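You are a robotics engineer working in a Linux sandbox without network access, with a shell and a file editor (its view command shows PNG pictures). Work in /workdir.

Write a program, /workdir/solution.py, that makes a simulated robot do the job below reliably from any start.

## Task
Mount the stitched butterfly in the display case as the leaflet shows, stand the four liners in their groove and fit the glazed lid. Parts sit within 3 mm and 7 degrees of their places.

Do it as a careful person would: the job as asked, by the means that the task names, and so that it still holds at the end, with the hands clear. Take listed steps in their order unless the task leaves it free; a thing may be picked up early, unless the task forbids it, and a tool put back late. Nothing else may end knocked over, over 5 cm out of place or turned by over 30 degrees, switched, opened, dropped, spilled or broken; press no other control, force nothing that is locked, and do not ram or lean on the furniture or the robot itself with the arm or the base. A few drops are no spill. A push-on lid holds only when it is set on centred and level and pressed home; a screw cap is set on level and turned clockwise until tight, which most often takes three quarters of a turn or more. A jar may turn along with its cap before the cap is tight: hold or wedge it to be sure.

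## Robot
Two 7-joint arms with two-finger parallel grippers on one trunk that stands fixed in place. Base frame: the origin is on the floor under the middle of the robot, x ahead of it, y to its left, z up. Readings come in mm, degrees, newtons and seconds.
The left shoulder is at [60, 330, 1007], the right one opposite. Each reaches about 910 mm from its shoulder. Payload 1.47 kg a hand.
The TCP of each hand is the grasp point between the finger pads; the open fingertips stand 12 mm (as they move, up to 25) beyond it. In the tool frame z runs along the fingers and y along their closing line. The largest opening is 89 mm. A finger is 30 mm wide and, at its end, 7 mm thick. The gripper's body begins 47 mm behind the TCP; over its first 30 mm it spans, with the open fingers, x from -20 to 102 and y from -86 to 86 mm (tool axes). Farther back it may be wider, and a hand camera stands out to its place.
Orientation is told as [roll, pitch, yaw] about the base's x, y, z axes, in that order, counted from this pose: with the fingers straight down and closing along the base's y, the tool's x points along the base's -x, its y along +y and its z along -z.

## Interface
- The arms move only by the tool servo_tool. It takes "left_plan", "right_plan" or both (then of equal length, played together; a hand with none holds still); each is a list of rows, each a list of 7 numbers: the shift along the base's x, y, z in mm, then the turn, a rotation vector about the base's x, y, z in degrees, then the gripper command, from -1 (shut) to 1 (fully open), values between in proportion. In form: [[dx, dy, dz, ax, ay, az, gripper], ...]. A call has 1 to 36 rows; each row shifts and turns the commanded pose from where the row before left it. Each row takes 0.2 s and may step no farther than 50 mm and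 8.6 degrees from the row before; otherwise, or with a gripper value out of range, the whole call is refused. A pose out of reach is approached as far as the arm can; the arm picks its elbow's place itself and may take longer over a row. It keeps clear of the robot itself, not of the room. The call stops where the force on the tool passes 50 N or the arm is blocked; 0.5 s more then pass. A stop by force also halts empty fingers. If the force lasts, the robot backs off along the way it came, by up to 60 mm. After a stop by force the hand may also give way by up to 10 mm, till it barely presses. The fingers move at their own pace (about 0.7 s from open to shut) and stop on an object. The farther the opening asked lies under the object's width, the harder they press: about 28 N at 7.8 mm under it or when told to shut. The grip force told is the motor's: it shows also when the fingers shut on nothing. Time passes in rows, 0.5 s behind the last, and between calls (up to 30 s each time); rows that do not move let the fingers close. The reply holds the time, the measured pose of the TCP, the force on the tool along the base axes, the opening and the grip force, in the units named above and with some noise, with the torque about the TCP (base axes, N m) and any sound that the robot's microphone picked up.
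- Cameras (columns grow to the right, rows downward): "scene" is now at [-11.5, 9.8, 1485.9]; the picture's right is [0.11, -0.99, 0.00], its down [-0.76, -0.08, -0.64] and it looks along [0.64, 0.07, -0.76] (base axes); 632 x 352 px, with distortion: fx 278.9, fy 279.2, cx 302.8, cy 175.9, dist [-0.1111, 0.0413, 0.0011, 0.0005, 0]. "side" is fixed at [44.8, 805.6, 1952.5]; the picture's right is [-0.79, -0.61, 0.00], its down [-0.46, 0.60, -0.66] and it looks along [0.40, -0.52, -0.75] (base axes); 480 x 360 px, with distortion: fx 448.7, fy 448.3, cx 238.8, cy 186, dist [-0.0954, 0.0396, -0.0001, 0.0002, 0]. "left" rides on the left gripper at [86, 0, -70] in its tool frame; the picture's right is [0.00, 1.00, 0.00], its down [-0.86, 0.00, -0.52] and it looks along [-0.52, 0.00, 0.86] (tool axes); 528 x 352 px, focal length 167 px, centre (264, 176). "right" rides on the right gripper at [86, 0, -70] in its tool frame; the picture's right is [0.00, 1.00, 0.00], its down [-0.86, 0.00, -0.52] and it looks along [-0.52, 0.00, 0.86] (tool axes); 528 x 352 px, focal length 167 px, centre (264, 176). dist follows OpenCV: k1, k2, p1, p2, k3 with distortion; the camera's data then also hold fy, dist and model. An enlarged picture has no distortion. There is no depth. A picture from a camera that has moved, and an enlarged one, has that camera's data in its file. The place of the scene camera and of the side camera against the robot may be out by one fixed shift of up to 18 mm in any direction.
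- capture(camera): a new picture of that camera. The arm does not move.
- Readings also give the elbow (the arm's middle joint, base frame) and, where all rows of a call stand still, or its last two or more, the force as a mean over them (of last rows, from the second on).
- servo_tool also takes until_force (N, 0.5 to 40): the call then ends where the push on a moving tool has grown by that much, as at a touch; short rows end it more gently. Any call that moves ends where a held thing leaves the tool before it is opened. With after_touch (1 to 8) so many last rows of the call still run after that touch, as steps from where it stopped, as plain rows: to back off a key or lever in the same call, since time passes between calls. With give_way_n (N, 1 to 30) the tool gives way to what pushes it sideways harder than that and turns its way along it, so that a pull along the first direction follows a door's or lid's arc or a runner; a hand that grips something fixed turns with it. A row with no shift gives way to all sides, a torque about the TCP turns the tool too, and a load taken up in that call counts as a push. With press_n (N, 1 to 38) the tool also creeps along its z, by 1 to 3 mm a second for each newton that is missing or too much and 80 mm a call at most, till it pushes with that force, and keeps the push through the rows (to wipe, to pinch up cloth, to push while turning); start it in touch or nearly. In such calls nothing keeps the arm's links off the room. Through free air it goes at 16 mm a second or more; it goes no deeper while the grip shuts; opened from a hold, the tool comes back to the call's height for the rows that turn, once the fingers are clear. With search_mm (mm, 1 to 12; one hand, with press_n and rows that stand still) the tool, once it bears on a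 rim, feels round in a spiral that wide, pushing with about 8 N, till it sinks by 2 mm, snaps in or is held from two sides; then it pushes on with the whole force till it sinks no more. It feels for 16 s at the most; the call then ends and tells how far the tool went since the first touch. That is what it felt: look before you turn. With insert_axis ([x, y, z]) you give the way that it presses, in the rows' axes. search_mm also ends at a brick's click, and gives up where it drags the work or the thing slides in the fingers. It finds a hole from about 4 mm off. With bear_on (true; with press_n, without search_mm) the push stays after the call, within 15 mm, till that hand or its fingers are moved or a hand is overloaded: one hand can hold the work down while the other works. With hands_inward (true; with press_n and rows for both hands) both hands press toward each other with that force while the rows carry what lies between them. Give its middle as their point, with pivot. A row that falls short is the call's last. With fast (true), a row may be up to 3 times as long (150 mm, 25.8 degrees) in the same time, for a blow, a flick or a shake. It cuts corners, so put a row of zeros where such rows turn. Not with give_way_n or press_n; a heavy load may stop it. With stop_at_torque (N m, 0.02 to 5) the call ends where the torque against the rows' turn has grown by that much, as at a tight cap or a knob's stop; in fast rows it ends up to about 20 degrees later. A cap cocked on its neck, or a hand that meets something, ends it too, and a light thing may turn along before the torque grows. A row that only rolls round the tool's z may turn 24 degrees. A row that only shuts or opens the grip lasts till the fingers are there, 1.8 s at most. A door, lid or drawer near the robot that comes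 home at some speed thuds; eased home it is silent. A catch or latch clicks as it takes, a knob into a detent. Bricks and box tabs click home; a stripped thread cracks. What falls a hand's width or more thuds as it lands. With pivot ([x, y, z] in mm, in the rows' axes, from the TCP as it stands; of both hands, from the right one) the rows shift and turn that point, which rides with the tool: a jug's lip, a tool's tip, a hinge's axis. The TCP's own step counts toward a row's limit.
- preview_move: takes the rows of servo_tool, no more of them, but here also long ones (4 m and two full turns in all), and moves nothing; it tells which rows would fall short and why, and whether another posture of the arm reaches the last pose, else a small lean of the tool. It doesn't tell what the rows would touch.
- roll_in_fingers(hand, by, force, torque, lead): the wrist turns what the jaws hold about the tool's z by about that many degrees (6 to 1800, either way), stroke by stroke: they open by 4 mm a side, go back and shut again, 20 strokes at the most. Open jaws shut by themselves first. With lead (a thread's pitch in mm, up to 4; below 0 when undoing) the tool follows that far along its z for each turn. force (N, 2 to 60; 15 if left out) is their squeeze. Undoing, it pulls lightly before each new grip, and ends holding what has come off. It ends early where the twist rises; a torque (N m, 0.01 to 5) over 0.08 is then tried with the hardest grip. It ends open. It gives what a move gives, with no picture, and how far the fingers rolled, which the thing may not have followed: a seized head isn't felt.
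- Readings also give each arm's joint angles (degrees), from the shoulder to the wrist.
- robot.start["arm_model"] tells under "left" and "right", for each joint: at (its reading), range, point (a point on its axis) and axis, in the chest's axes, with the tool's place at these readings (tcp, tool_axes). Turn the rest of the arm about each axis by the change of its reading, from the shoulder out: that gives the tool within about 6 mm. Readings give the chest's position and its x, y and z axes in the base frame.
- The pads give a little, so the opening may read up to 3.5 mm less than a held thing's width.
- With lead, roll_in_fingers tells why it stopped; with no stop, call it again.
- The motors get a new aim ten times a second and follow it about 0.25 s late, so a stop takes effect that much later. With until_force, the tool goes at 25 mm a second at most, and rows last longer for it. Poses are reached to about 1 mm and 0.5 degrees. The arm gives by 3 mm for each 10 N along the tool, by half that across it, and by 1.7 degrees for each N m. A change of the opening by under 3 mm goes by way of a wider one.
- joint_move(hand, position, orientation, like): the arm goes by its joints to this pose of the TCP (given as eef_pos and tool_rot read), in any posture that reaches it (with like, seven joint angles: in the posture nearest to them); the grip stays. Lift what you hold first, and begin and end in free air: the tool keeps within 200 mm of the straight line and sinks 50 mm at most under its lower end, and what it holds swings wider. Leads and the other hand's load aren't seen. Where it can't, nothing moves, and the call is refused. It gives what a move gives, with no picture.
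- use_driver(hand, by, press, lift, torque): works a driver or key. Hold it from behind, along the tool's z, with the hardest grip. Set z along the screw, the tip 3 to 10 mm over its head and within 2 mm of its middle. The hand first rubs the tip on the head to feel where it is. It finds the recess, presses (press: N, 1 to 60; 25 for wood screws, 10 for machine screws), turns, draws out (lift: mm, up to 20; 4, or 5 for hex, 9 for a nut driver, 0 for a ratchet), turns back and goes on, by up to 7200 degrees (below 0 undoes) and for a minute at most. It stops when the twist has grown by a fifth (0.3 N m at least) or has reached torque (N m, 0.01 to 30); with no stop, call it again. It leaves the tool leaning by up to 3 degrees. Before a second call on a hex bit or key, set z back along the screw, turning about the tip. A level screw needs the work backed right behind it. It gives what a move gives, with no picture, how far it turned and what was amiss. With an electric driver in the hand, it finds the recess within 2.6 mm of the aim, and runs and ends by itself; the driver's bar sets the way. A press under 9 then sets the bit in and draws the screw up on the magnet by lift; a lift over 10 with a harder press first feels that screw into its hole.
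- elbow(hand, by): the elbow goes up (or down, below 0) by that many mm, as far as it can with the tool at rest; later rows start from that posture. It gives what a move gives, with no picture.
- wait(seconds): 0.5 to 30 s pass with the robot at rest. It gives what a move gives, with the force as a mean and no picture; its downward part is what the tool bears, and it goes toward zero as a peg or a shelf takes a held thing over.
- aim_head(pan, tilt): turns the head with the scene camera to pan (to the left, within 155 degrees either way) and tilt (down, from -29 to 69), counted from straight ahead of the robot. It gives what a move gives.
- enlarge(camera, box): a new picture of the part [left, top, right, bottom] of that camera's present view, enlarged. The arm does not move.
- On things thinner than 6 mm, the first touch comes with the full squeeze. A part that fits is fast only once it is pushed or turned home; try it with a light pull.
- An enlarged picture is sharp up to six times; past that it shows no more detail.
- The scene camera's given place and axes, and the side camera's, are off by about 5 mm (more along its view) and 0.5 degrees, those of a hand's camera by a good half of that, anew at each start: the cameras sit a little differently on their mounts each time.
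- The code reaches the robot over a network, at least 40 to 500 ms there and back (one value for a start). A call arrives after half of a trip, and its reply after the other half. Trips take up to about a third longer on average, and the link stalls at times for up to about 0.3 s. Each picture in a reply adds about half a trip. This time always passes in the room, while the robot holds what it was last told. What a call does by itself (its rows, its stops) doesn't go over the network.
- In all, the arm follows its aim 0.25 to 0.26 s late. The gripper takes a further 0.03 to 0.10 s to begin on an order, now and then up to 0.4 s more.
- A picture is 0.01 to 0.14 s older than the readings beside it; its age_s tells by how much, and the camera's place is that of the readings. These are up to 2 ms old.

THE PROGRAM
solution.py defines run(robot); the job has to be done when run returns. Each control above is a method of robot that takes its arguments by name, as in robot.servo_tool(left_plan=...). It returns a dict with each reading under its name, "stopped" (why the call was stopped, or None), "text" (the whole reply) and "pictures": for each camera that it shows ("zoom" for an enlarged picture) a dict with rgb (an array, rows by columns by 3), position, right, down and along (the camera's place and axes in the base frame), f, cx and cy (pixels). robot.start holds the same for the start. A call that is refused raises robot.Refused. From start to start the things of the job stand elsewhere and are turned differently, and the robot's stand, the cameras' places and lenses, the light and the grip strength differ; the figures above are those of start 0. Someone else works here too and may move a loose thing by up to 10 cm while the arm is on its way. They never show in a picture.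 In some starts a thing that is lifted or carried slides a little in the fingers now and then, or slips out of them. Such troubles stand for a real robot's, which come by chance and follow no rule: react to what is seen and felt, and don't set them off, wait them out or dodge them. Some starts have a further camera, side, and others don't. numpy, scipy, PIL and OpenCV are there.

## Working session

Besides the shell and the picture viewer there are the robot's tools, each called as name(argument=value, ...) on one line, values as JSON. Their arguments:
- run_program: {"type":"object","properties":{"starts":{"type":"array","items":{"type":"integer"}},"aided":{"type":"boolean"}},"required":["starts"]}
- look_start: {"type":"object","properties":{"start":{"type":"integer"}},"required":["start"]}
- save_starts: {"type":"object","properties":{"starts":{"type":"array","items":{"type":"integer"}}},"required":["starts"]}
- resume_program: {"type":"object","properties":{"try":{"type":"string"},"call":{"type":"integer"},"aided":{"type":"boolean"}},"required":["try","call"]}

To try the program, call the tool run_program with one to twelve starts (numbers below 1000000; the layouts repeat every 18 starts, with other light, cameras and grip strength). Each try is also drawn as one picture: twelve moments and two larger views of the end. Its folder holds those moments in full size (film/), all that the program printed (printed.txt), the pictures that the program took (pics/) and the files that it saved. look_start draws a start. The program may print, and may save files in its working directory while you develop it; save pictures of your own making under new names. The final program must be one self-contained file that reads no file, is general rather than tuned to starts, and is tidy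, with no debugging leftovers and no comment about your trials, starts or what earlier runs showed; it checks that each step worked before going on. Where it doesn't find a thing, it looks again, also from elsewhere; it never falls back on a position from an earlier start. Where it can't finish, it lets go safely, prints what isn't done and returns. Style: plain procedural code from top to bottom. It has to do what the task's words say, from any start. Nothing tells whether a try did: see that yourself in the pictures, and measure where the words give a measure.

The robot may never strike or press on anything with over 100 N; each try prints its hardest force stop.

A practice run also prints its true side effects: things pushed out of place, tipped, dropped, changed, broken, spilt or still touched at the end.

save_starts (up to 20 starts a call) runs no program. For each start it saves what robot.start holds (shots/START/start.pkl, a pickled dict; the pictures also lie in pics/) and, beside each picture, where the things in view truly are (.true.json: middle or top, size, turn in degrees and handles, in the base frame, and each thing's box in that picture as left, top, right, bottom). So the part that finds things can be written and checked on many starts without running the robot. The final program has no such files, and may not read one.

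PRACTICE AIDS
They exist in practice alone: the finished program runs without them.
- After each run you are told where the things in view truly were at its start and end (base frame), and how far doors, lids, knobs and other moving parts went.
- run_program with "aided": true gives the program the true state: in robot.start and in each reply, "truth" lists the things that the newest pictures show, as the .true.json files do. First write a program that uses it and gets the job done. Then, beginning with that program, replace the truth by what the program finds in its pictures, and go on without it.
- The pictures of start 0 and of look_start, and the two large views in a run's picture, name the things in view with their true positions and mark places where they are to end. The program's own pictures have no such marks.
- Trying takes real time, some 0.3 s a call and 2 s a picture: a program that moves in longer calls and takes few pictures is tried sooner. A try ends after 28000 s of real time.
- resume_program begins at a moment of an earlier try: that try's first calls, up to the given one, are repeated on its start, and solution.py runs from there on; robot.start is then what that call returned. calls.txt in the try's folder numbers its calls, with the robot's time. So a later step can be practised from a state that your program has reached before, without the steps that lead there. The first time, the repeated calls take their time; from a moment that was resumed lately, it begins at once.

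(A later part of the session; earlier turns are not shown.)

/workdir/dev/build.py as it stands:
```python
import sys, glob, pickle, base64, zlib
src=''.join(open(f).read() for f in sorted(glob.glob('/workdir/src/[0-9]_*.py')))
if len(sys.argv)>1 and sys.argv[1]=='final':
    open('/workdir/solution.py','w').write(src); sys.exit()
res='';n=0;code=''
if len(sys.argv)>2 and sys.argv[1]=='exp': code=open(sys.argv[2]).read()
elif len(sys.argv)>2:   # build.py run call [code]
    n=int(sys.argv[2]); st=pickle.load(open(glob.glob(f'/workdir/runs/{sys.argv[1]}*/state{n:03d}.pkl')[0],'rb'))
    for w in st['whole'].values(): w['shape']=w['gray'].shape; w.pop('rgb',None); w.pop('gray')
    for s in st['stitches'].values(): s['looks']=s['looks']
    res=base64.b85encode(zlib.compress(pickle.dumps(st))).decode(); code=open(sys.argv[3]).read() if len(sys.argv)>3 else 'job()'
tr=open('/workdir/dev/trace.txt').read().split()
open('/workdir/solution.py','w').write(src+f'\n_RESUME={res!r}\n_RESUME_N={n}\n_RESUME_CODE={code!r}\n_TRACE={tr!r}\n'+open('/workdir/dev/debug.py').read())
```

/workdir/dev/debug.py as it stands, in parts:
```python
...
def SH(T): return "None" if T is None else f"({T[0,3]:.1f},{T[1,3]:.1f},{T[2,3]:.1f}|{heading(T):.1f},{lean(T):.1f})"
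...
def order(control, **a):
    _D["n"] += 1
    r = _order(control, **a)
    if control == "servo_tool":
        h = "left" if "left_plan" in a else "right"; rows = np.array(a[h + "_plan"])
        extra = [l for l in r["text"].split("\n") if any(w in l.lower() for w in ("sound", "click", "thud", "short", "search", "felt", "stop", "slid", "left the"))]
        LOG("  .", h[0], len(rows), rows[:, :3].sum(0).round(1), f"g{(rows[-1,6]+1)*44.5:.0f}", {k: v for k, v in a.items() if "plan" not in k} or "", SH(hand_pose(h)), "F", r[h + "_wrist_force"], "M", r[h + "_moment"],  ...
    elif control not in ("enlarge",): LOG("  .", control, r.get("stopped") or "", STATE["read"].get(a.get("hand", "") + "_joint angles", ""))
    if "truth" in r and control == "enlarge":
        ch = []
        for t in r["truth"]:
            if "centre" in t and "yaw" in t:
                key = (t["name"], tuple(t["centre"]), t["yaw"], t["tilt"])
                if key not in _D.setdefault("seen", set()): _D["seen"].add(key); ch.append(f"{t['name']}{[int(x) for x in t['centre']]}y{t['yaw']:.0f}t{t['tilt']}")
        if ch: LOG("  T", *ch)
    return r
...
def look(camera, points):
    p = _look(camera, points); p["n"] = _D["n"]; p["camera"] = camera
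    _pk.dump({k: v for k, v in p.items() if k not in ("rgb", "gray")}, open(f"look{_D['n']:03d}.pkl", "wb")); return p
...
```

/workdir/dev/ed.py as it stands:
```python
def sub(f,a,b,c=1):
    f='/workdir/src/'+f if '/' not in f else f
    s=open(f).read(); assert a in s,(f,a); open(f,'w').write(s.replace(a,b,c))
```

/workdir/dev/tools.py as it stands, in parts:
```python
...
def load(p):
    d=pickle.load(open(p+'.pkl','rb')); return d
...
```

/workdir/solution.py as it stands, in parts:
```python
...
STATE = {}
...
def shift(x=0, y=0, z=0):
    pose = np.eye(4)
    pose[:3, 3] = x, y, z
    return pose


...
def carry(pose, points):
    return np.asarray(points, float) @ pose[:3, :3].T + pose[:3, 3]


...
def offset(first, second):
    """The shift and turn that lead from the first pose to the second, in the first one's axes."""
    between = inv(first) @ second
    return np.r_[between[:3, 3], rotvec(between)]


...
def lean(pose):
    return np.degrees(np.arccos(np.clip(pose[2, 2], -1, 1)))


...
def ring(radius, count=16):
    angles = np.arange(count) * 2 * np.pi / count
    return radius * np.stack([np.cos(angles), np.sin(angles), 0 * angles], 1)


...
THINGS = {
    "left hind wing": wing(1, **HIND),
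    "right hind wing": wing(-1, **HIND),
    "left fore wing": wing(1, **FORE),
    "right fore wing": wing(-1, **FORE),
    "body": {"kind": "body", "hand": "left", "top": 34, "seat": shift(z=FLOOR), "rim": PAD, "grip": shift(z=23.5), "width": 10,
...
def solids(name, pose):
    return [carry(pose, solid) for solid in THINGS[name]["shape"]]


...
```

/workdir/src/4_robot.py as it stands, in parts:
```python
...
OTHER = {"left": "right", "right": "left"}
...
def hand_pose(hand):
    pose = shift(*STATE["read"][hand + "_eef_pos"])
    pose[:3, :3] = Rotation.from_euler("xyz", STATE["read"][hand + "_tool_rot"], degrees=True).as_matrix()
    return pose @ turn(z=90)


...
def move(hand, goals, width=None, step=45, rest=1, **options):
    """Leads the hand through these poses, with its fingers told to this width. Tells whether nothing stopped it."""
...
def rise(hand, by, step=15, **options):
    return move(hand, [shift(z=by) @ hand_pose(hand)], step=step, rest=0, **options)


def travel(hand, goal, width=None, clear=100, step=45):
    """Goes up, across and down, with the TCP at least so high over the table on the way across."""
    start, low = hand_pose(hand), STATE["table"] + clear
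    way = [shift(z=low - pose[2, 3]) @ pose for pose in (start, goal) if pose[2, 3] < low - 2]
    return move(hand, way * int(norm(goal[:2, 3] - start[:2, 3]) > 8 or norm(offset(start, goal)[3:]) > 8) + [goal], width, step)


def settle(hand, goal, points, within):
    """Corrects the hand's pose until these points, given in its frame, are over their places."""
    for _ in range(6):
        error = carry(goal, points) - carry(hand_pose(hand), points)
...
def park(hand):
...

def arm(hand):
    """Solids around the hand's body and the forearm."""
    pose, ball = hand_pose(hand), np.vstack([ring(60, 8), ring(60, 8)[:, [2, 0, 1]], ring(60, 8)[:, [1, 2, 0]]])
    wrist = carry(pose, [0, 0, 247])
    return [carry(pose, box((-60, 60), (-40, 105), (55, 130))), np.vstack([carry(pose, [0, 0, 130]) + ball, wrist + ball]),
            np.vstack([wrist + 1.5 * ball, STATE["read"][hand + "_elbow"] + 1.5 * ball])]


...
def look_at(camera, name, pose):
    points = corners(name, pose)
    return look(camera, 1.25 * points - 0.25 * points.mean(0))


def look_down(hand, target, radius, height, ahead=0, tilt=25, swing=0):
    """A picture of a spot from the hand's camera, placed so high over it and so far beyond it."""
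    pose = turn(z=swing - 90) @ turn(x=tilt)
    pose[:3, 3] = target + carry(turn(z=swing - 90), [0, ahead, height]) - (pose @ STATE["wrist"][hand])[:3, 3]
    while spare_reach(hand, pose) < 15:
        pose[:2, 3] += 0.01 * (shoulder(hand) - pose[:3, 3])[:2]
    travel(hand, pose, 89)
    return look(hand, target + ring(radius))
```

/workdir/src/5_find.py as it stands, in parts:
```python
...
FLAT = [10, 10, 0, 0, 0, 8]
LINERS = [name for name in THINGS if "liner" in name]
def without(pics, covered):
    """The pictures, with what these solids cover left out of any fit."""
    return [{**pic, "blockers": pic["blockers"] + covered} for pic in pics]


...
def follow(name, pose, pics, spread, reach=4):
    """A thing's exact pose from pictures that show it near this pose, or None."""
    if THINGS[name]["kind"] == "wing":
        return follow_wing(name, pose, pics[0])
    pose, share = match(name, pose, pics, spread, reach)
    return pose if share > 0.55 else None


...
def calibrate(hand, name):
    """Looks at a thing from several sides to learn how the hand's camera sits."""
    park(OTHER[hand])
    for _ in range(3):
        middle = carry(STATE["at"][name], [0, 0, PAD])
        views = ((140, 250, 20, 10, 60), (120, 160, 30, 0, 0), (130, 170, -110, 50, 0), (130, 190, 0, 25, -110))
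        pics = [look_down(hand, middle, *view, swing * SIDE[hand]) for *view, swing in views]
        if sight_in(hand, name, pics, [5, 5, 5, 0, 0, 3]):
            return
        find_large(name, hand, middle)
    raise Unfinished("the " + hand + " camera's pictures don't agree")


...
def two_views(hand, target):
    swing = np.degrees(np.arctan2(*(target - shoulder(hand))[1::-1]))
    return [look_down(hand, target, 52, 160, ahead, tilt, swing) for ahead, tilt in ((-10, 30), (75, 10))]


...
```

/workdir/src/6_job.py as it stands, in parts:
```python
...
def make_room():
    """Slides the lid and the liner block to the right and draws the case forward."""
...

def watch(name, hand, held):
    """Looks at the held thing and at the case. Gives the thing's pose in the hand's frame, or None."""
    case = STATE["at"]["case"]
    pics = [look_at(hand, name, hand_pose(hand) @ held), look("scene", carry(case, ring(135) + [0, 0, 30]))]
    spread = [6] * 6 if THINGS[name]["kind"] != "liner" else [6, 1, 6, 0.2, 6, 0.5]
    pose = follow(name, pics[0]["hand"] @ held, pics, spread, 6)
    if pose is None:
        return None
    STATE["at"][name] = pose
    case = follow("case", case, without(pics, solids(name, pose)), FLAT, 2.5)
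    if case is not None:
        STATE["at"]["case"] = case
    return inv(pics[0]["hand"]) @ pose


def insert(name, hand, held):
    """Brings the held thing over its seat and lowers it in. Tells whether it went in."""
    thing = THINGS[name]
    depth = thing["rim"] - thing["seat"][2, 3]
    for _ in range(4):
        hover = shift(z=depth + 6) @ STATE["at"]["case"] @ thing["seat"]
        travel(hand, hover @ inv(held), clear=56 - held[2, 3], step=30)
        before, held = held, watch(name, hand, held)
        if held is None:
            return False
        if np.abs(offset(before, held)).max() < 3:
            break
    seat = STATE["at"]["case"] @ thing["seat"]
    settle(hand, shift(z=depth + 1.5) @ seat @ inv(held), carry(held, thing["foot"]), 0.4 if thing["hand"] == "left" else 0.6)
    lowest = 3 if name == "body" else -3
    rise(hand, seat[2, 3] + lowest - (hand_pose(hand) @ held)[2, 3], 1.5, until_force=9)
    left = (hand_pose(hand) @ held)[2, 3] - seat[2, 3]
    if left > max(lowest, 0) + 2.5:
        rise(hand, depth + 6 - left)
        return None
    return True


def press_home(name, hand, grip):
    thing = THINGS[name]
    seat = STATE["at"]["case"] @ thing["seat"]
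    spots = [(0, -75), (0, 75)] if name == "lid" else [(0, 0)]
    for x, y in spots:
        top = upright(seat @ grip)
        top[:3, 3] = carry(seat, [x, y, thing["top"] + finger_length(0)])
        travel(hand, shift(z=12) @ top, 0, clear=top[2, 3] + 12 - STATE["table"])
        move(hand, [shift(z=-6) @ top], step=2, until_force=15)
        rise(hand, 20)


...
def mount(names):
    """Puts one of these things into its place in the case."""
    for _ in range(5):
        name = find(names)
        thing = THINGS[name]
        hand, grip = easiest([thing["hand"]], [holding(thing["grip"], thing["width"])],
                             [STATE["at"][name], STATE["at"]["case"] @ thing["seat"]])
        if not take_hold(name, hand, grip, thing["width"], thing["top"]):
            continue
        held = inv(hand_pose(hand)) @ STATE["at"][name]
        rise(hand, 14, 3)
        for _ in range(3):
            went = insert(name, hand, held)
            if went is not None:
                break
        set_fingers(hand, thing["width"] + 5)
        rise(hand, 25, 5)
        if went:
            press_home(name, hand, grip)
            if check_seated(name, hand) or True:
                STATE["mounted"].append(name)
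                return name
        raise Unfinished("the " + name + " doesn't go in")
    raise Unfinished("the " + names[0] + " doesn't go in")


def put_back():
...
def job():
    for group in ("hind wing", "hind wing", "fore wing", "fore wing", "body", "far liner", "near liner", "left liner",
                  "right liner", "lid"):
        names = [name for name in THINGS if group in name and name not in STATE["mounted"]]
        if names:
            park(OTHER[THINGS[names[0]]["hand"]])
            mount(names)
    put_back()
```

View /workdir/start0/pics/000_side.png

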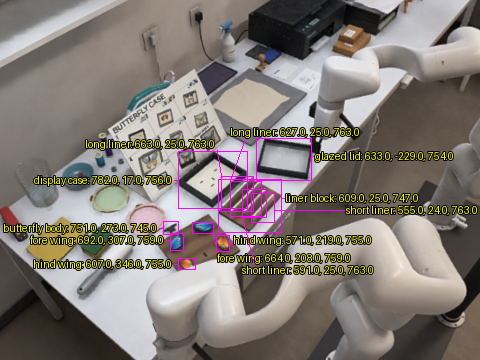

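View /workdir/start0/pics/000_scene.png

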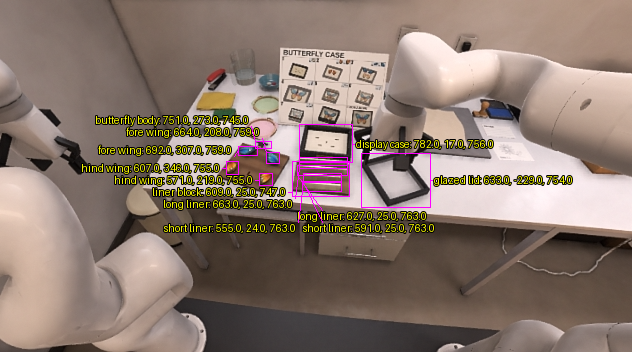

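```bash
cd /workdir/dev; python3 - <<'E'
import pickle,re,numpy as np
s=pickle.load(open('/workdir/shots/0/start.pkl','rb'))
import pprint; pprint.pprint(s['arm_model']['left'],width=200)
for run in ('011_start1','011_start5','010_start8'):
    print(run); last=None
    for l in open(f'/workdir/runs/{run}/log.txt'):
        m=re.search(r'^\[(\d+)\]\s+\. (\w) .*?(\([^)]*\)) F.* J (\[.*?\])(.*)',l)
        if m:
            J=np.array(eval(m[4]))
            if last is None or abs(J-last).max()>14: print(m[1],m[2],m[3],m[4],m[5][:40]); last=J
        elif 'joint_move' in l: print(l.strip()[:30])
E
```

```text
{'at': [-55.83, -15.41, 7.43, 119.87, 2.03, 75.42, 130.82],
 'axis': [[0.0, 0.0, -1.0], [-0.8274, 0.5616, 0.0], [0.1492, 0.2198, -0.9641], [-0.7505, 0.66, 0.0344], [-0.6326, -0.7324, 0.2517], [-0.7568, 0.6537, 0.0001], [0.0, -0.0001, 1.0]],
 'point': [[60.0, 330.0, 0.0], [60.0, 330.0, 0.0], [16.3, 265.6, 282.5], [50.1, 303.3, 296.3], [281.6, 567.1, 285.0], [281.6, 567.1, 285.0], [331.3, 624.6, 188.0]],
 'range': [[-175.0, 175.0], [-116.0, 118.0], [-175.0, 175.0], [-3.0, 181.0], [-175.0, 175.0], [-95.0, 178.0], [-175.0, 175.0]],
 'slides': [False, False, False, False, False, False, False],
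 'tcp': [331.3, 624.6, 38.2],
 'tool_axes': [[-1.0, 0.0001, 0.0], [0.0001, 1.0, 0.0001], [0.0, 0.0001, -1.0]]}
011_start1
[3]    . joint_move  [-21.4, -
[4]    . joint_move  [-21.3, -
6 r (550.7,-299.7,910.1|-89.8,24.6) [-14, -4, 18, 141, 0, 17, 3] 
8 r (588.7,-259.4,913.7|-149.7,10.1) [-9, 13, 21, 110, -18, 54, 82] 
10 r (558.5,-306.7,840.0|-90.3,0.3) [-26, 17, 30, 120, -12, 45, 11] 
12 r (503.6,-305.7,806.6|-90.1,49.9) [41, 28, -38, 162, -6, -55, 21] 
14 r (632.8,-354.0,837.9|20.2,24.9) [-57, 68, 75, 84, -41, 79, -93] 
16 r (675.6,-45.6,908.9|-89.8,25.1) [-7, 37, 44, 92, -53, 46, 59] 
18 r (490.1,-59.6,909.1|-89.8,25.2) [-23, 1, 58, 133, -33, 29, 61] 
20 r (494.3,225.3,910.5|-90.1,25.0) [30, 48, 44, 72, -59, 67, 84] 
[22]     . joint_move  [-21.3,
24 r (490.7,-60.2,909.4|-90.2,25.0) [-24, 1, 59, 133, -32, 29, 61] 
26 r (582.9,-404.5,800.5|-80.1,0.2) [-43, 30, 37, 113, -25, 45, 0] 
31 r (549.4,-577.9,783.5|-80.7,0.4) [-57, 34, 33, 109, -26, 44, -18] 
36 r (535.2,-67.6,814.7|-0.1,0.2) [-17, 38, 53, 108, -38, 53, -35] 
41 r (534.5,-243.9,793.6|-0.2,0.2) [-43, 30, 55, 123, -37, 43, -53] 
46 r (660.4,-0.7,806.6|0.5,0.5) [6, 62, 43, 60, -40, 71, -44] 
51 r (503.8,-26.7,785.4|1.1,0.2) [-12, 41, 52, 110, -42, 50, -29] 
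56 r (479.2,-27.9,909.2|0.7,0.3) [-23, 26, 67, 110, -28, 61, -35] 
[57]     . joint_move  [-21.6,
58 l (527.2,-123.7,920.8|-29.8,9.8) [26, 48, 38, 61, -36, 83, 121] 
60 l (498.8,-75.6,844.8|-90.1,0.4) [1, 45, 54, 92, -40, 63, 66] 
62 l (442.5,-76.1,811.2|-89.8,50.0) [22, 29, 38, 123, -98, 54, 133] 
64 l (574.3,-29.9,845.2|159.8,24.9) [-21, 66, 72, 88, -43, 60, -58] 
[67]     . joint_move  [-21.5,
69 l (503.3,173.6,959.3|-89.8,24.8) [-15, -16, 36, 140, 0, 29, 22] 
71 l (502.7,291.4,817.1|-95.4,30.1) [-4, 4, 10, 157, 3, -12, -3] 
73 l (554.8,287.3,837.9|-95.1,9.8) [9, 10, -4, 130, 1, 29, -1] 
81 l (542.6,-101.9,794.3|-81.0,0.6) [39, 45, 3, 80, -2, 54, 52] 
011_start5
[3]    . joint_move  [-20.8, -
[4]    . joint_move  [-21.4, -
6 r (411.6,-319.9,910.8|-90.1,25.2) [-8, -35, 14, 167, 15, 23, -8] 
8 r (452.1,-271.8,921.2|-150.0,9.9) [-39, -20, 50, 139, 8, 50, 64] 
10 r (421.9,-318.5,845.7|-90.0,0.3) [-28, -10, 31, 148, 7, 40, -4] 
12 r (367.8,-319.1,815.1|-90.1,49.3) [43, -38, -68, 176, -159, 28, 122] 
14 r (494.7,-364.7,844.7|20.0,25.1) [148, -45, -154, 82, -176, -68, 57] 
16 r (543.9,-178.4,889.5|-55.6,25.1) [176, -20, -161, 103, -174, -33, 154]  right hand out of reach, approached as 
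20 r (545.0,-353.1,847.2|-23.8,7.0) [169, -37, -173, 84, -176, -56, 106]  right hand out of reach, approached as 
32 r (404.7,-319.7,909.2|-89.8,24.9) [127, 19, -138, 141, -147, -32, 144] 
34 r (548.5,-392.4,800.8|-16.5,0.2) [20, 53, -48, 83, -137, -62, 69] 
39 r (543.3,-569.6,782.5|-16.2,0.3) [-6, 65, -48, 62, -133, -70, 55] 
40 r (542.4,-623.5,782.5|-16.3,0.2) [-17, 73, -49, 43, -131, -77, 56] 
44 r (436.8,-76.4,814.9|-1.5,0.4) [64, 44, -48, 95, -142, -57, 95] 
49 r (438.3,-251.7,794.8|-1.5,0.1) [46, 34, -47, 114, -145, -46, 70] 
54 r (546.7,-45.9,804.9|0.4,0.1) [43, 70, -46, 43, -135, -77, 102] 
59 r (455.8,-52.2,786.3|0.4,0.2) [60, 51, -44, 86, -140, -58, 95] 
[64]     . joint_move  [-21.3,
65 l (503.3,-147.2,919.0|-30.2,9.9) [29, 48, 39, 61, -37, 84, 124] 
67 l (473.6,-101.9,845.1|-89.6,0.1) [4, 46, 55, 91, -41, 64, 71] 
69 l (417.6,-101.7,812.2|-90.0,49.7) [26, 31, 40, 120, -95, 58, 132] 
71 l (548.6,-55.7,843.9|159.7,25.2) [-20, 65, 73, 92, -44, 57, -54] 
[74]     . joint_move  [-21.6,
76 l (478.3,147.7,959.6|-89.9,24.8) [-14, -20, 40, 142, 3, 30, 24] 
78 l (376.9,108.2,817.9|-125.5,30.0) [59, -4, -21, 168, 10, -14, -9] 
80 l (420.3,76.2,836.3|-125.5,10.1) [6, 1, 29, 142, -2, 25, 1] 
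82 l (420.9,80.0,797.8|-96.7,0.3) [5, 12, 28, 134, -10, 35, 35] 
88 l (517.2,-76.4,795.5|-98.2,0.1) [22, 41, 24, 90, -20, 52, 45] 
010_start8
[3]    . joint_move  [-20.9, -
[4]    . joint_move  [-21.3, -
[33]      . joint_move  [-21.3
[54]     . joint_move  [-21.8,
[66]     . joint_move  [-21.9,
```

```bash
cd /workdir/dev; nproc; python3 - <<'E'
from ed import sub
import re
sub('4_robot.py','''    return move(hand, way * int(norm(goal[:2, 3] - start[:2, 3]) > 8 or norm(offset(start, goal)[3:]) > 8) + [goal], width, step)
''','''    move(hand, way * int(norm(goal[:2, 3] - start[:2, 3]) > 8 or norm(offset(start, goal)[3:]) > 8) + [goal], width, step)
    joints = STATE["read"][hand + "_joint angles"]
    if abs(joints[2]) > 30 and joints[1] > 20 and lean(goal) < 30:
        order("elbow", hand=hand, by=150)
    return norm(offset(hand_pose(hand), goal)) < 8
''')
sub('4_robot.py','''def arm(hand):''','''def make_ready(hand):
    """Clears the other arm away and unwinds this one if its wrist has flipped."""
    park(OTHER[hand])
    joints = STATE["read"][hand + "_joint angles"]
    if abs(joints[2]) > 90 or abs(joints[4]) > 90 or joints[5] < -5:
        park(hand)


def arm(hand):''')
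sub('4_robot.py','ahead=0, tilt=25, swing=0','ahead=0, tilt=18, swing=0')
sub('4_robot.py','''    travel(hand, pose, 89)
''','''    make_ready(hand)
    travel(hand, pose, 89)
''')
sub('5_find.py','''    park(OTHER[hand])
    for _ in range(3):
        middle''','''    for _ in range(3):
        middle''')
sub('5_find.py','((140, 250, 20, 10, 60), (120, 160, 30, 0, 0), (130, 170, -110, 50, 0), (130, 190, 0, 25, -110))','((140, 250, 20, 10, 60), (110, 150, 30, 0, 0), (130, 190, 0, 12, -60), (130, 170, -70, 40, -120))')
sub('5_find.py','[5, 5, 5, 0, 0, 3]','[5, 5, 0 if STATE["calibrated"] else 5, 0, 0, 3]')
sub('5_find.py','((-10, 30), (75, 10))','((-10, 14), (75, 4))')
s=open('/workdir/src/6_job.py').read()
a=s.index('def watch('); b=s.index('def press_home(')
s=s[:a]+'''def watch(name, hand, held):
    """Looks at the held thing and at the case. Gives the thing's pose in the hand's frame, or None."""
    case, kind = STATE["at"]["case"], THINGS[name]["kind"]
    pics = [look_at(hand, name, hand_pose(hand) @ held), look_at(hand, "case", case)]
    if kind != "wing":
        pics.append(look("scene", carry(case, ring(135) + [0, 0, 30])))
    pose = follow(name, pics[0]["hand"] @ held, pics[::2], [6, 1, 6, 0.2, 6, 0.5] if kind == "liner" else [6] * 6, 6)
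    if pose is None:
        return None
    STATE["at"][name] = pose
    case = follow("case", case, without(pics[1:], solids(name, pose)), FLAT, 2.5 if kind == "lid" else 6)
    if case is not None:
        STATE["at"]["case"] = case
    return inv(pics[0]["hand"]) @ pose


def hover(name, hand, held):
    """Brings the held thing over its seat. Gives its pose in the hand's frame, or None if it is lost."""
    thing = THINGS[name]
    for _ in range(4):
        over = shift(z=thing["rim"] - thing["seat"][2, 3] + 6) @ STATE["at"]["case"] @ thing["seat"]
        travel(hand, over @ inv(held), clear=56 - held[2, 3], step=30)
        before, held = held, watch(name, hand, held)
        if held is None or np.abs(offset(before, held)).max() < 3:
            break
    return held


def insert(name, hand, held):
    """Lowers the held thing into its seat. Tells whether it went in."""
    thing = THINGS[name]
    depth, lowest = thing["rim"] - thing["seat"][2, 3], 3 if name == "body" else 0
    for attempt in range(4):
        held = hover(name, hand, held)
        if held is None:
            return False
        seat = STATE["at"]["case"] @ thing["seat"]
        inward = np.sign(np.round(-thing["seat"][:3, 3], 1)) * (thing["kind"] == "liner")
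        entry = STATE["at"]["case"] @ shift(*inward * [1.5, 1.5, 0]) @ thing["seat"]
        settle(hand, shift(z=depth + 1.5) @ entry @ inv(held), carry(held, thing["foot"]), 0.4 if thing["hand"] == "left" else 0.6)
        if thing["kind"] == "liner" and rise(hand, 13 - depth, 2, until_force=12):
            move(hand, [shift(z=11) @ STATE["at"]["case"] @ shift(*inward * [-0.7, -0.7, 0]) @ thing["seat"] @ inv(held)], step=1)
        rise(hand, seat[2, 3] + lowest - 4 * (name != "body") - (hand_pose(hand) @ held)[2, 3], 1.5, until_force=20)
        if (hand_pose(hand) @ held)[2, 3] - seat[2, 3] > lowest + 2.5 and attempt:
            move(hand, [], rest=5, press_n=12, search_mm=3)
        left = (hand_pose(hand) @ held)[2, 3] - seat[2, 3]
        if left < lowest + 2.5:
            return True
        rise(hand, depth + 6 - left)
    return False


'''+s[b:]
open('/workdir/src/6_job.py','w').write(s)
sub('6_job.py','''        for _ in range(3):
            went = insert(name, hand, held)
            if went is not None:
                break
''','''        went = insert(name, hand, held)
''')
sub('6_job.py','''    park(OTHER[hand])
    travel(hand, shift(z=over) @ pose @ grip, width + 13)
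''','''    make_ready(hand)
    if not travel(hand, shift(z=over) @ pose @ grip, width + 13):
        park(hand)
        return False
''')
sub('6_job.py','''            park(OTHER[THINGS[names[0]]["hand"]])
''','')
sub('debug.py' if 0 else '/workdir/dev/debug.py','''STATE["read"].get(a.get("hand", "") + "_joint angles", ""))''','''STATE["read"].get(a.get("hand", "") + "_joint angles", ""), SH(hand_pose(a["hand"])) if "hand" in a else "", "t", STATE["read"]["time_s"])''')
E
cat > e1.py <<'E'
make_room()
x = STATE["home"]["case"][0, 3]
if abs(x - 731) < 3 or abs(x - 623) < 3:
    for n in LINERS + ["lid"]: mount([n])
    put_back()
else:
    mount(["body"]); job()
E
echo "make_room find_large slide take_hold calibrate sight_in calibrate_head mount find_part identify_body watch insert press_home check_seated put_back follow_wing" > trace.txt
python3 build.py exp e1.py; python3 -c "import ast;ast.parse(open('/workdir/solution.py').read())"
```

```text
2
```

```bash
cd /workdir/dev; sed -i 's/mount(\["body"\]); job()/job()/' e1.py; python3 build.py exp e1.py
```

```text
(no output)
```

run_program(starts=[1,8,3,5], aided=true)

```text
start 1: the program ran to its end; ended at 55 s after 28 calls; force stops 0; side effects: none; picture: runs/012_start1/film.png
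truly, at the start (base frame, mm): display case middle [737.0, -51.0, 756.0], turned -89.0 degrees; hind wing middle [540.0, 151.0, 755.0], turned -94.0 degrees; fore wing middle [633.0, 160.0, 759.0], turned -94.0 degrees; hind wing middle [548.0, 283.0, 755.0], turned -94.0 degrees; fore wing middle [639.0, 262.0, 759.0], turned -94.0 degrees; butterfly body middle [547.0, 217.0, 763.0], turned -94.0 degrees; long liner middle [613.0, -69.0, 763.0], turned -90.0 degrees; long liner middle [577.0, -69.0, 763.0], turned -90.0 degrees; short liner middle [541.0, -69.0, 763.0], turned -90.0 degrees; short liner middle [505.0, -69.0, 763.0], turned -90.0 degrees; glazed lid middle [617.0, -308.0, 754.0], turned 100.0 degrees; wing board middle [590.0, 214.0, 747.0], turned -94.0 degrees; liner block middle [559.0, -69.0, 747.0], turned -90.0 degrees
truly, at the end (base frame, mm): display case middle [737.0, -51.0, 756.0], turned -89.0 degrees; hind wing middle [540.0, 151.0, 755.0], turned -94.0 degrees; fore wing middle [633.0, 160.0, 759.0], turned -94.0 degrees; hind wing middle [548.0, 283.0, 755.0], turned -94.0 degrees; fore wing middle [639.0, 262.0, 759.0], turned -94.0 degrees; butterfly body middle [547.0, 217.0, 763.0], turned -94.0 degrees; long liner middle [613.0, -69.0, 763.0], turned -90.0 degrees; long liner middle [577.0, -69.0, 763.0], turned -90.0 degrees; short liner middle [541.0, -69.0, 763.0], turned -90.0 degrees; short liner middle [505.0, -69.0, 763.0], turned -90.0 degrees; glazed lid middle [617.0, -308.0, 754.0], turned 100.0 degrees; wing board middle [590.0, 214.0, 747.0], turned -94.0 degrees; liner block middle [559.0, -69.0, 747.0], turned -90.0 degrees; embroidery hoop middle [804.0, 238.0, 744.0], turned -20.0 degrees; lint roller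 middle [760.0, 460.0, 766.0], turned -85.0 degrees; sponge middle [850.0, 410.0, 756.0]
Traceback (most recent call last):
  File "solution.py", line 1078, in run
    elif _RESUME_CODE: begin(robot); exec(_RESUME_CODE, globals())
                                     ~~~~^^^^^^^^^^^^^^^^^^^^^^^^^
  File "<string>", line 1, in <module>
  File "solution.py", line 1058, in g
    try: r = f(*a, **k)
             ~^^^^^^^^^
  File "solution.py", line 837, in make_room
    block = find_large("block", "right", carry(case, [0, -170, 0]))
  File "solution.py", line 1058, in g
    try: r = f(*a, **k)
             ~^^^^^^^^^
  File "solution.py", line 640, in find_large
    raise Unfinished("the " + name + " isn't to be seen")
<run_path>.Unfinished: the block isn't to be seen

calls 28 real 114 sim 54.1 mounted 0

start 8: the program ran to its end; ended at 402 s after 251 calls; force stops 0; side effects: none; picture: runs/012_start8/film.png
truly, at the start (base frame, mm): display case middle [680.0, -1.0, 756.0], turned -87.0 degrees; hind wing middle [512.0, 220.0, 755.0], turned -90.0 degrees; fore wing middle [605.0, 235.0, 759.0], turned -90.0 degrees; hind wing middle [513.0, 352.0, 755.0], turned -90.0 degrees; fore wing middle [605.0, 337.0, 759.0], turned -90.0 degrees; butterfly body middle [516.0, 286.0, 763.0], turned -90.0 degrees; long liner middle [558.0, 4.0, 763.0], turned -90.0 degrees; long liner middle [522.0, 4.0, 763.0], turned -90.0 degrees; short liner middle [486.0, 4.0, 763.0], turned -90.0 degrees; short liner middle [450.0, 4.0, 763.0], turned -90.0 degrees; glazed lid middle [539.0, -251.0, 754.0], turned -111.0 degrees; liner block middle [504.0, 4.0, 747.0], turned -90.0 degrees; wing board middle [559.0, 286.0, 747.0], turned -90.0 degrees
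truly, at the end (base frame, mm): display case middle [594.0, -7.0, 756.0], turned -87.0 degrees; hind wing middle [572.0, 17.0, 755.0], turned -87.0 degrees; fore wing middle [615.0, 31.0, 759.0], turned -87.0 degrees; hind wing middle [575.0, -32.0, 755.0], turned -87.0 degrees; fore wing middle [619.0, -42.0, 759.0], turned -86.0 degrees; butterfly body middle [516.0, 286.0, 763.0], turned -90.0 degrees; long liner middle [558.0, -228.0, 763.0], turned -88.0 degrees; long liner middle [522.0, -229.0, 763.0], turned -89.0 degrees; short liner middle [486.0, -231.0, 763.0], turned -89.0 degrees; short liner middle [450.0, -230.0, 763.0], turned -89.0 degrees; glazed lid middle [509.0, -472.0, 754.0], turned -110.0 degrees; liner block middle [504.0, -230.0, 747.0], turned -89.0 degrees; wing board middle [559.0, 286.0, 747.0], turned -90.0 degrees; butterfly leaflet middle [880.0, 15.0, 873.0], turned -90.0 degrees; embroidery hoop middle [754.0, 288.0, 744.0], turned -20.0 degrees
UME_CODE, globals())
                                     ~~~~^^^^^^^^^^^^^^^^^^^^^^^^^
  File "<string>", line 7, in <module>
  File "solution.py", line 992, in job
    mount(names)
    ~~~~~^^^^^^^
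  File "solution.py", line 1058, in g
    try: r = f(*a, **k)
             ~^^^^^^^^^
  File "solution.py", line 934, in mount
    name = find(names)
  File "solution.py", line 743, in find
    name, pose = find_part(names)
                 ~~~~~~~~~^^^^^^^
  File "solution.py", line 1058, in g
    try: r = f(*a, **k)
             ~^^^^^^^^^
  File "solution.py", line 729, in find_part
    raise Unfinished("the " + names[0] + " isn't to be seen")
<run_path>.Unfinished: the body isn't to be seen

calls 251 real 701 sim 401.4 mounted 4

start 3: the program ran to its end; ended at 142 s after 81 calls; force stops 0; side effects: none; picture: runs/012_start3/film.png
truly, at the start (base frame, mm): display case middle [731.0, -27.0, 756.0], turned -90.0 degrees; hind wing middle [538.0, 122.0, 755.0], turned -83.0 degrees; fore wing middle [628.0, 148.0, 759.0], turned -83.0 degrees; hind wing middle [523.0, 254.0, 755.0], turned -83.0 degrees; fore wing middle [616.0, 249.0, 759.0], turned -83.0 degrees; butterfly body middle [534.0, 188.0, 763.0], turned -83.0 degrees; long liner middle [608.0, -50.0, 763.0], turned -97.0 degrees; long liner middle [572.0, -46.0, 763.0], turned -97.0 degrees; short liner middle [536.0, -41.0, 763.0], turned -97.0 degrees; short liner middle [501.0, -36.0, 763.0], turned -97.0 degrees; glazed lid middle [599.0, -339.0, 754.0], turned -109.0 degrees; wing board middle [576.0, 193.0, 747.0], turned -83.0 degrees; liner block middle [554.0, -43.0, 747.0], turned -97.0 degrees
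truly, at the end (base frame, mm): display case middle [577.0, -49.0, 756.0], turned -90.0 degrees; hind wing middle [538.0, 122.0, 755.0], turned -83.0 degrees; fore wing middle [628.0, 148.0, 759.0], turned -83.0 degrees; hind wing middle [523.0, 254.0, 755.0], turned -83.0 degrees; fore wing middle [616.0, 249.0, 759.0], turned -83.0 degrees; butterfly body middle [534.0, 188.0, 763.0], turned -83.0 degrees; long liner middle [643.0, -50.0, 763.0], turned -90.0 degrees; long liner middle [573.0, -275.0, 763.0], turned -96.0 degrees; short liner middle [537.0, -272.0, 763.0], turned -97.0 degrees; short liner middle [501.0, -267.0, 763.0], turned -97.0 degrees; glazed lid middle [571.0, -521.0, 754.0], turned -109.0 degrees; liner block middle [555.0, -273.0, 747.0], turned -96.0 degrees; wing board middle [576.0, 193.0, 747.0], turned -83.0 degrees; butterfly leaflet middle [930.0, -35.0, 873.0], turned -90.0 degrees; embroidery hoop middle [804.0, 238.0, 744.0], turned -20.0 degrees
Traceback (most recent call last):
  File "solution.py", line 1078, in run
    elif _RESUME_CODE: begin(robot); exec(_RESUME_CODE, globals())
                                     ~~~~^^^^^^^^^^^^^^^^^^^^^^^^^
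  File "<string>", line 4, in <module>
  File "solution.py", line 1058, in g
    try: r = f(*a, **k)
             ~^^^^^^^^^
  File "solution.py", line 950, in mount
    raise Unfinished("the " + name + " doesn't go in")
<run_path>.Unfinished: the far liner doesn't go in

calls 81 real 246 sim 142.0 mounted 0

start 5: the program ran to its end; ended at 49 s after 28 calls; force stops 0; side effects: none; picture: runs/012_start5/film.png
truly, at the start (base frame, mm): display case middle [623.0, -95.0, 756.0], turned -90.0 degrees; hind wing middle [416.0, 78.0, 755.0], turned -88.0 degrees; fore wing middle [507.0, 96.0, 759.0], turned -88.0 degrees; hind wing middle [412.0, 210.0, 755.0], turned -88.0 degrees; fore wing middle [504.0, 198.0, 759.0], turned -88.0 degrees; butterfly body middle [417.0, 144.0, 763.0], turned -88.0 degrees; long liner middle [511.0, -79.0, 763.0], turned -92.0 degrees; long liner middle [475.0, -78.0, 763.0], turned -92.0 degrees; short liner middle [439.0, -77.0, 763.0], turned -92.0 degrees; short liner middle [403.0, -76.0, 763.0], turned -92.0 degrees; glazed lid middle [476.0, -320.0, 754.0], turned -17.0 degrees; wing board middle [460.0, 145.0, 747.0], turned -88.0 degrees; liner block middle [457.0, -78.0, 747.0], turned -92.0 degrees; embroidery hoop middle [704.0, 188.0, 744.0], turned -20.0 degrees; lint roller middle [660.0, 410.0, 766.0], turned -85.0 degrees
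truly, at the end (base frame, mm): display case middle [623.0, -95.0, 756.0], turned -90.0 degrees; hind wing middle [416.0, 78.0, 755.0], turned -88.0 degrees; fore wing middle [507.0, 96.0, 759.0], turned -88.0 degrees; hind wing middle [412.0, 210.0, 755.0], turned -88.0 degrees; fore wing middle [504.0, 198.0, 759.0], turned -88.0 degrees; butterfly body middle [417.0, 144.0, 763.0], turned -88.0 degrees; long liner middle [511.0, -79.0, 763.0], turned -92.0 degrees; long liner middle [475.0, -78.0, 763.0], turned -92.0 degrees; short liner middle [439.0, -77.0, 763.0], turned -92.0 degrees; short liner middle [403.0, -76.0, 763.0], turned -92.0 degrees; glazed lid middle [476.0, -320.0, 754.0], turned -17.0 degrees; wing board middle [460.0, 145.0, 747.0], turned -88.0 degrees; liner block middle [457.0, -78.0, 747.0], turned -92.0 degrees; embroidery hoop middle [704.0, 188.0, 744.0], turned -20.0 degrees; lint roller middle [660.0, 410.0, 766.0], turned -85.0 degrees
Traceback (most recent call last):
  File "solution.py", line 1078, in run
    elif _RESUME_CODE: begin(robot); exec(_RESUME_CODE, globals())
                                     ~~~~^^^^^^^^^^^^^^^^^^^^^^^^^
  File "<string>", line 1, in <module>
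  File "solution.py", line 1058, in g
    try: r = f(*a, **k)
             ~^^^^^^^^^
  File "solution.py", line 837, in make_room
    block = find_large("block", "right", carry(case, [0, -170, 0]))
  File "solution.py", line 1058, in g
    try: r = f(*a, **k)
             ~^^^^^^^^^
  File "solution.py", line 640, in find_large
    raise Unfinished("the " + name + " isn't to be seen")
<run_path>.Unfinished: the block isn't to be seen

calls 28 real 112 sim 48.7 mounted 0
```

```bash
cd /workdir/runs; cat > ../dev/lg.sh <<'E'
#!/bin/bash
# lg.sh run from to : compact log
awk -v a=${2:-0} -v b=${3:-99999} '{n=substr($1,2)+0; if(n>=a&&n<=b)print}' /workdir/runs/$1*/log.txt | sed -E 's/ +/ /g; s/ M \[[^]]*\]//; s/, /,/g; s/\{.until_force.: ([0-9]+)\}/uf\1/; s/ d \[[^]]*\]//' | cut -c1-${W:-210}
E
chmod +x ../dev/lg.sh; ../dev/lg.sh 012_start1 15 30 | grep -v "liner \[" | head -40; echo; ../dev/lg.sh 012_start5 15 30 | grep -v "liner \[" | head -30; echo; ../dev/lg.sh 012_start3 64 90
```

```text
[15] > sight_in right lid [pic,pic,pic] [5,5,5]
[15] fit lid [9] (616.7,-307.8,739.6|-80.4,0.0) share 0.96
[15] fit lid [11] (616.7,-307.8,739.6|-80.4,0.0) share 0.92
[15] fit lid [13] (616.7,-307.8,739.6|-80.4,0.0) share 0.97
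[15] fit lid [15] (616.7,-307.8,739.6|-80.4,0.0) share 0.96
[15] < sight_in True 
[15] [ 0.39 0.26 -4.62 0.03 0.18 -0.1 ] (616.7,-307.8,739.6|-80.4,0.0)
[15] > find_large case right [730. 0.]
[16] . r 20 [ 13.3 341.5 107.7] g89 (661.7,-42.2,916.0|-90.1,18.0) F [-0.9,-0.2,-0.2] w 88.5 0.0 J [22,30,6,89,-16,45,38]
[17] T embroidery hoop[804,238,744]y-20t0
[17] fit case [17] (736.1,-50.4,739.6|-89.4,0.0) share 0.98
[17] fit case [17] (736.1,-50.4,739.6|-89.4,0.0) share 0.98
[17] fit case [17] (736.1,-50.4,739.6|90.6,0.0) share 0.78
[17] fit case [17] (736.1,-50.4,739.6|90.6,0.0) share 0.78
[17] < find_large (736.1,-50.4,739.6|-89.4,0.0) 
[17] > find_large block right [566.13 -52.19 739.56]
[18] . r 6 [-187.1 -17.7 0.2] g89 (475.1,-61.3,915.0|-90.1,18.2) F [-0.2,0.4,-0.3] w 88.5 0.1 J [26,0,9,131,-18,35,49]
[19] fit block [19] (553.2,-68.8,739.6|-89.6,0.0) share 0.66
[19] fit block [19] (553.4,-68.8,739.6|-89.7,0.0) share 0.96
[20] . r 8 [ 3.5 285.4 1.2] g89 (478.4,224.8,918.4|-90.2,17.8) F [-0.9,-0.3,0.5] w 88.5 0.0 J [48,41,14,70,-27,62,69]
[21] T lint roller[760,460,766]y-85t0
[21] fit block [21] (565.5,210.7,739.6|-93.8,0.0) share 0.41
[21] fit block [21] (565.5,210.7,739.6|-93.8,0.0) share 0.68
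[22] . joint_move [-21.4,-31.4,1.1,137.1,0.4,74.2,-20.4] (359.7,-439.9,1019.7|-90.1,0.2) t 44.3
[24] . r 11 [ 114.9 380. -103.5] g89 (474.4,-59.8,916.5|-90.1,18.2) F [-0.3,1.0,-0.4] w 88.5 0.1 J [-14,-1,49,131,-16,35,48]
[25] fit block [25] (553.1,-68.9,739.6|-89.8,0.0) share 0.69
[25] fit block [25] (553.2,-68.9,739.6|-89.8,0.0) share 0.99
[26] . r 8 [ 4.2 283.9 -0.3] g89 (479.9,224.1,916.7|-89.9,17.9) F [1.0,0.2,0.5] w 88.5 0.1 J [33,47,40,68,-48,69,77]
[27] . elbow [43.2,42.9,22.4,69.4,-34.1,64.4,72.3] (480.0,223.8,916.8|-89.9,17.9) t 54.1
[28] fit block [28] (565.4,210.8,739.6|-93.8,0.0) share 0.41
[28] fit block [28] (565.3,210.9,739.6|-93.8,0.0) share 0.68
[28] Traceback (most recent call last):

[15] > sight_in right lid [pic,pic,pic] [5,5,5]
[15] fit lid [9] (475.6,-319.0,739.2|-16.2,0.0) share 0.96
[15] fit lid [11] (475.6,-319.0,739.2|-16.2,0.0) share 0.93
[15] fit lid [13] (475.6,-318.9,739.2|-16.2,0.0) share 0.96
[15] fit lid [15] (475.6,-319.0,739.2|-16.2,0.0) share 0.97
[15] < sight_in True 
[15] [ 0.09 2.04 2.78 -0.18 0.14 -0.21] (475.6,-319.0,739.2|-16.2,0.0)
[15] > find_large case right [628. 0.]
[16] . r 20 [ 31.1 306.7 101.4] g89 (554.4,-91.9,917.1|-90.2,18.3) F [-0.7,-0.6,0.0] w 89.0 0.0 J [8,8,19,120,-19,36,42]
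[17] T embroidery hoop[704,188,744]y-20t0
[17] fit case [17] (622.2,-94.2,739.2|-89.3,0.0) share 0.96
[17] fit case [17] (622.2,-94.2,739.2|-89.3,0.0) share 0.96
[17] fit case [17] (622.2,-94.2,739.2|90.7,0.0) share 0.76
[17] fit case [17] (622.2,-94.2,739.2|90.7,0.0) share 0.76
[17] < find_large (622.2,-94.2,739.2|-89.3,0.0) 
[17] > find_large block right [452.24 -96.38 739.2 ]
[18] . r 6 [-183.5 20.1 -1.1] g89 (371.3,-71.8,915.7|-90.0,18.0) F [0.5,-0.2,0.3] w 89.0 0.1 J [18,-18,26,148,-7,36,49]
[19] fit block [19] (450.8,-76.8,739.2|-91.2,0.0) share 0.80
[19] fit block [19] (451.9,-76.8,739.2|-91.3,0.0) share 0.63
[20] . r 7 [-20.4 228. 0.3] g89 (350.6,156.2,915.2|-90.0,17.7) F [-0.1,-0.2,0.2] w 89.0 0.0 J [28,20,40,107,-36,55,86]
[21] . elbow [42.1,17.5,24.5,107.5,-29.8,52.6,82.7] (350.8,156.4,916.2|-90.0,17.7) t 37.8
[22] fit block [22] (435.0,150.5,739.2|-87.9,0.0) share 0.72
[22] fit block [22] (435.0,150.5,739.2|-87.9,0.0) share 0.72
[23] . joint_move [-21.6,-31.3,1.0,137.1,0.7,74.3,-20.7] (359.6,-439.9,1019.5|-90.2,0.2) t 41.4
[25] . r 10 [ 11.3 368.1 -103.5] g89 (371.9,-71.7,915.7|-89.7,17.9) F [-0.1,-0.6,0.3] w 89.0 0.1 J [-9,-27,54,147,16,37,31]
[26] fit block [26] (450.7,-76.8,739.2|-91.3,0.0) share 0.82
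[26] fit block [26] (450.7,-76.8,739.2|-91.2,0.0) share 0.66
[27] . r 7 [-21. 227.9 0.3] g89 (350.4,156.7,916.4|-89.9,18.2) F [0.3,0.1,-0.3] w 89.0 0.1 J [-59,-31,114,108,16,48,51]
[28] fit block [28] (434.7,150.4,739.2|-87.9,0.0) share 0.72
[28] fit block [28] (434.7,150.4,739.2|-87.9,0.0) share 0.72

[64] . r 7 [ 114.7 165.2 -102.5] g89 (475.1,-275.9,917.3|-90.0,18.0) F [0.0,0.7,-0.4] w 88.6 0.1 J [-12,-18,21,149,7,30,3]
[65] fit block [65] (555.4,-274.7,739.6|-95.9,0.0) share 0.99
[65] fit block [65] (555.4,-274.7,739.6|-95.9,0.0) share 1.00
[65] fit farliner [65] (609.2,-279.6,744.9|-95.9,0.0) share 0.96
[65] fit nearliner [65] (573.3,-276.5,744.2|-95.9,0.0) share 1.00
[65] fit leftliner [65] (537.2,-274.0,745.2|-95.9,0.0) share 0.96
[65] fit rightliner [65] (501.6,-269.0,745.5|-95.9,0.0) share 1.00
[65] < find_large (555.4,-274.7,739.6|-95.9,0.0) 
[65] > take_hold far liner right (0.0,0.0,52.7|90.0,0.0) 6 37
[66] . r 15 [ 134. -4.4 -102. ] g19 (609.0,-279.7,814.4|-5.9,0.2) F [-0.2,0.4,-0.4] w 19.1 0.2 J [-8,27,14,107,-9,46,-72]
[67] fit farliner [67] (610.0,-279.1,744.6|-95.7,0.0) share 0.84
[67] fit farliner [67] (610.0,-279.1,744.6|-95.7,0.0) share 0.84
[68] . r 3 [ 1. 0.6 -3.1] g19 (610.1,-278.9,811.6|-5.5,0.3) F [-0.2,-0.3,-0.2] w 19.1 0.1 J [-8,27,14,108,-9,45,-72]
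[69] . r 5 [ -0.1 -0.2 -14.3] g19 uf5 (609.6,-278.7,797.0|-6.0,0.2) F [-1.3,-0.1,0.0] w 19.1 0.1 J [-7,29,14,108,-10,44,-71]
[70] . r 3 [0. 0. 0.] g0 (609.7,-279.2,797.2|-5.9,0.4) F [-0.7,0.1,0.5] w 5.9 27.5 J [-8,29,14,108,-9,44,-72]
[70] < take_hold True 
[71] . r 5 [ 0. 0. 14.] g0 (609.4,-279.2,811.1|-5.9,0.3) F [-0.7,-0.5,0.0] w 5.9 27.0 J [-8,27,15,107,-9,45,-72]
[71] > insert far liner right (0.4,-0.2,-52.6|-89.8,0.4)
[72] . r 12 [ 34.1 228.5 19.1] g0 (644.0,-50.3,830.6|-0.3,0.2) F [-0.7,0.6,0.3] w 5.9 27.3 J [12,44,18,77,-14,60,-56]
[72] > watch far liner right (0.4,-0.2,-52.6|-89.8,0.4)
[73] T long liner[644,-50,797]y-90t1
[75] fit farliner [73,75] (644.7,-50.5,784.4|-90.7,0.6) share 0.55
[75] fit farliner [73,75] (644.7,-50.5,784.4|-90.7,0.6) share 0.55
[75] fit case [74,75] (577.1,-50.6,739.6|-90.0,0.0) share 0.90
[75] fit case [74,75] (577.1,-50.6,739.6|-90.0,0.0) share 0.90
[75] < watch (-0.3,0.2,-46.4|-90.4,0.8) [ -0.32 0.21 -46.44 -0.42 -0.75 -90.44]
[76] . r 2 [ 0.3 -1.1 -6.6] g0 (644.1,-51.3,823.7|0.5,0.9) F [-0.3,0.3,1.5] w 5.9 27.2 J [12,44,18,78,-14,58,-57]
[76] > watch far liner right (-0.3,0.2,-46.4|-90.4,0.8)
[77] T long liner[644,-50,790]y-90t1
[79] fit farliner [77,79] (644.8,-50.5,777.5|-90.0,0.1) share 0.55
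[79] fit farliner [77,79] (644.8,-50.5,777.5|-90.0,0.1) share 0.55
[79] < watch None 
[79] < insert False 
[80] . r 3 [0. 0. 0.] g11 (644.0,-51.3,823.7|0.5,0.9) F [0.0,0.3,-1.2] w 10.6 0.0 J [12,44,18,78,-14,58,-57]
[81] . r 5 [ 0. 0. 25.] g11 (644.0,-51.3,848.5|0.5,0.9) F [0.0,-0.4,-0.1] w 10.6 0.1 J [12,42,19,77,-13,61,-57]
[81] Traceback (most recent call last):
```

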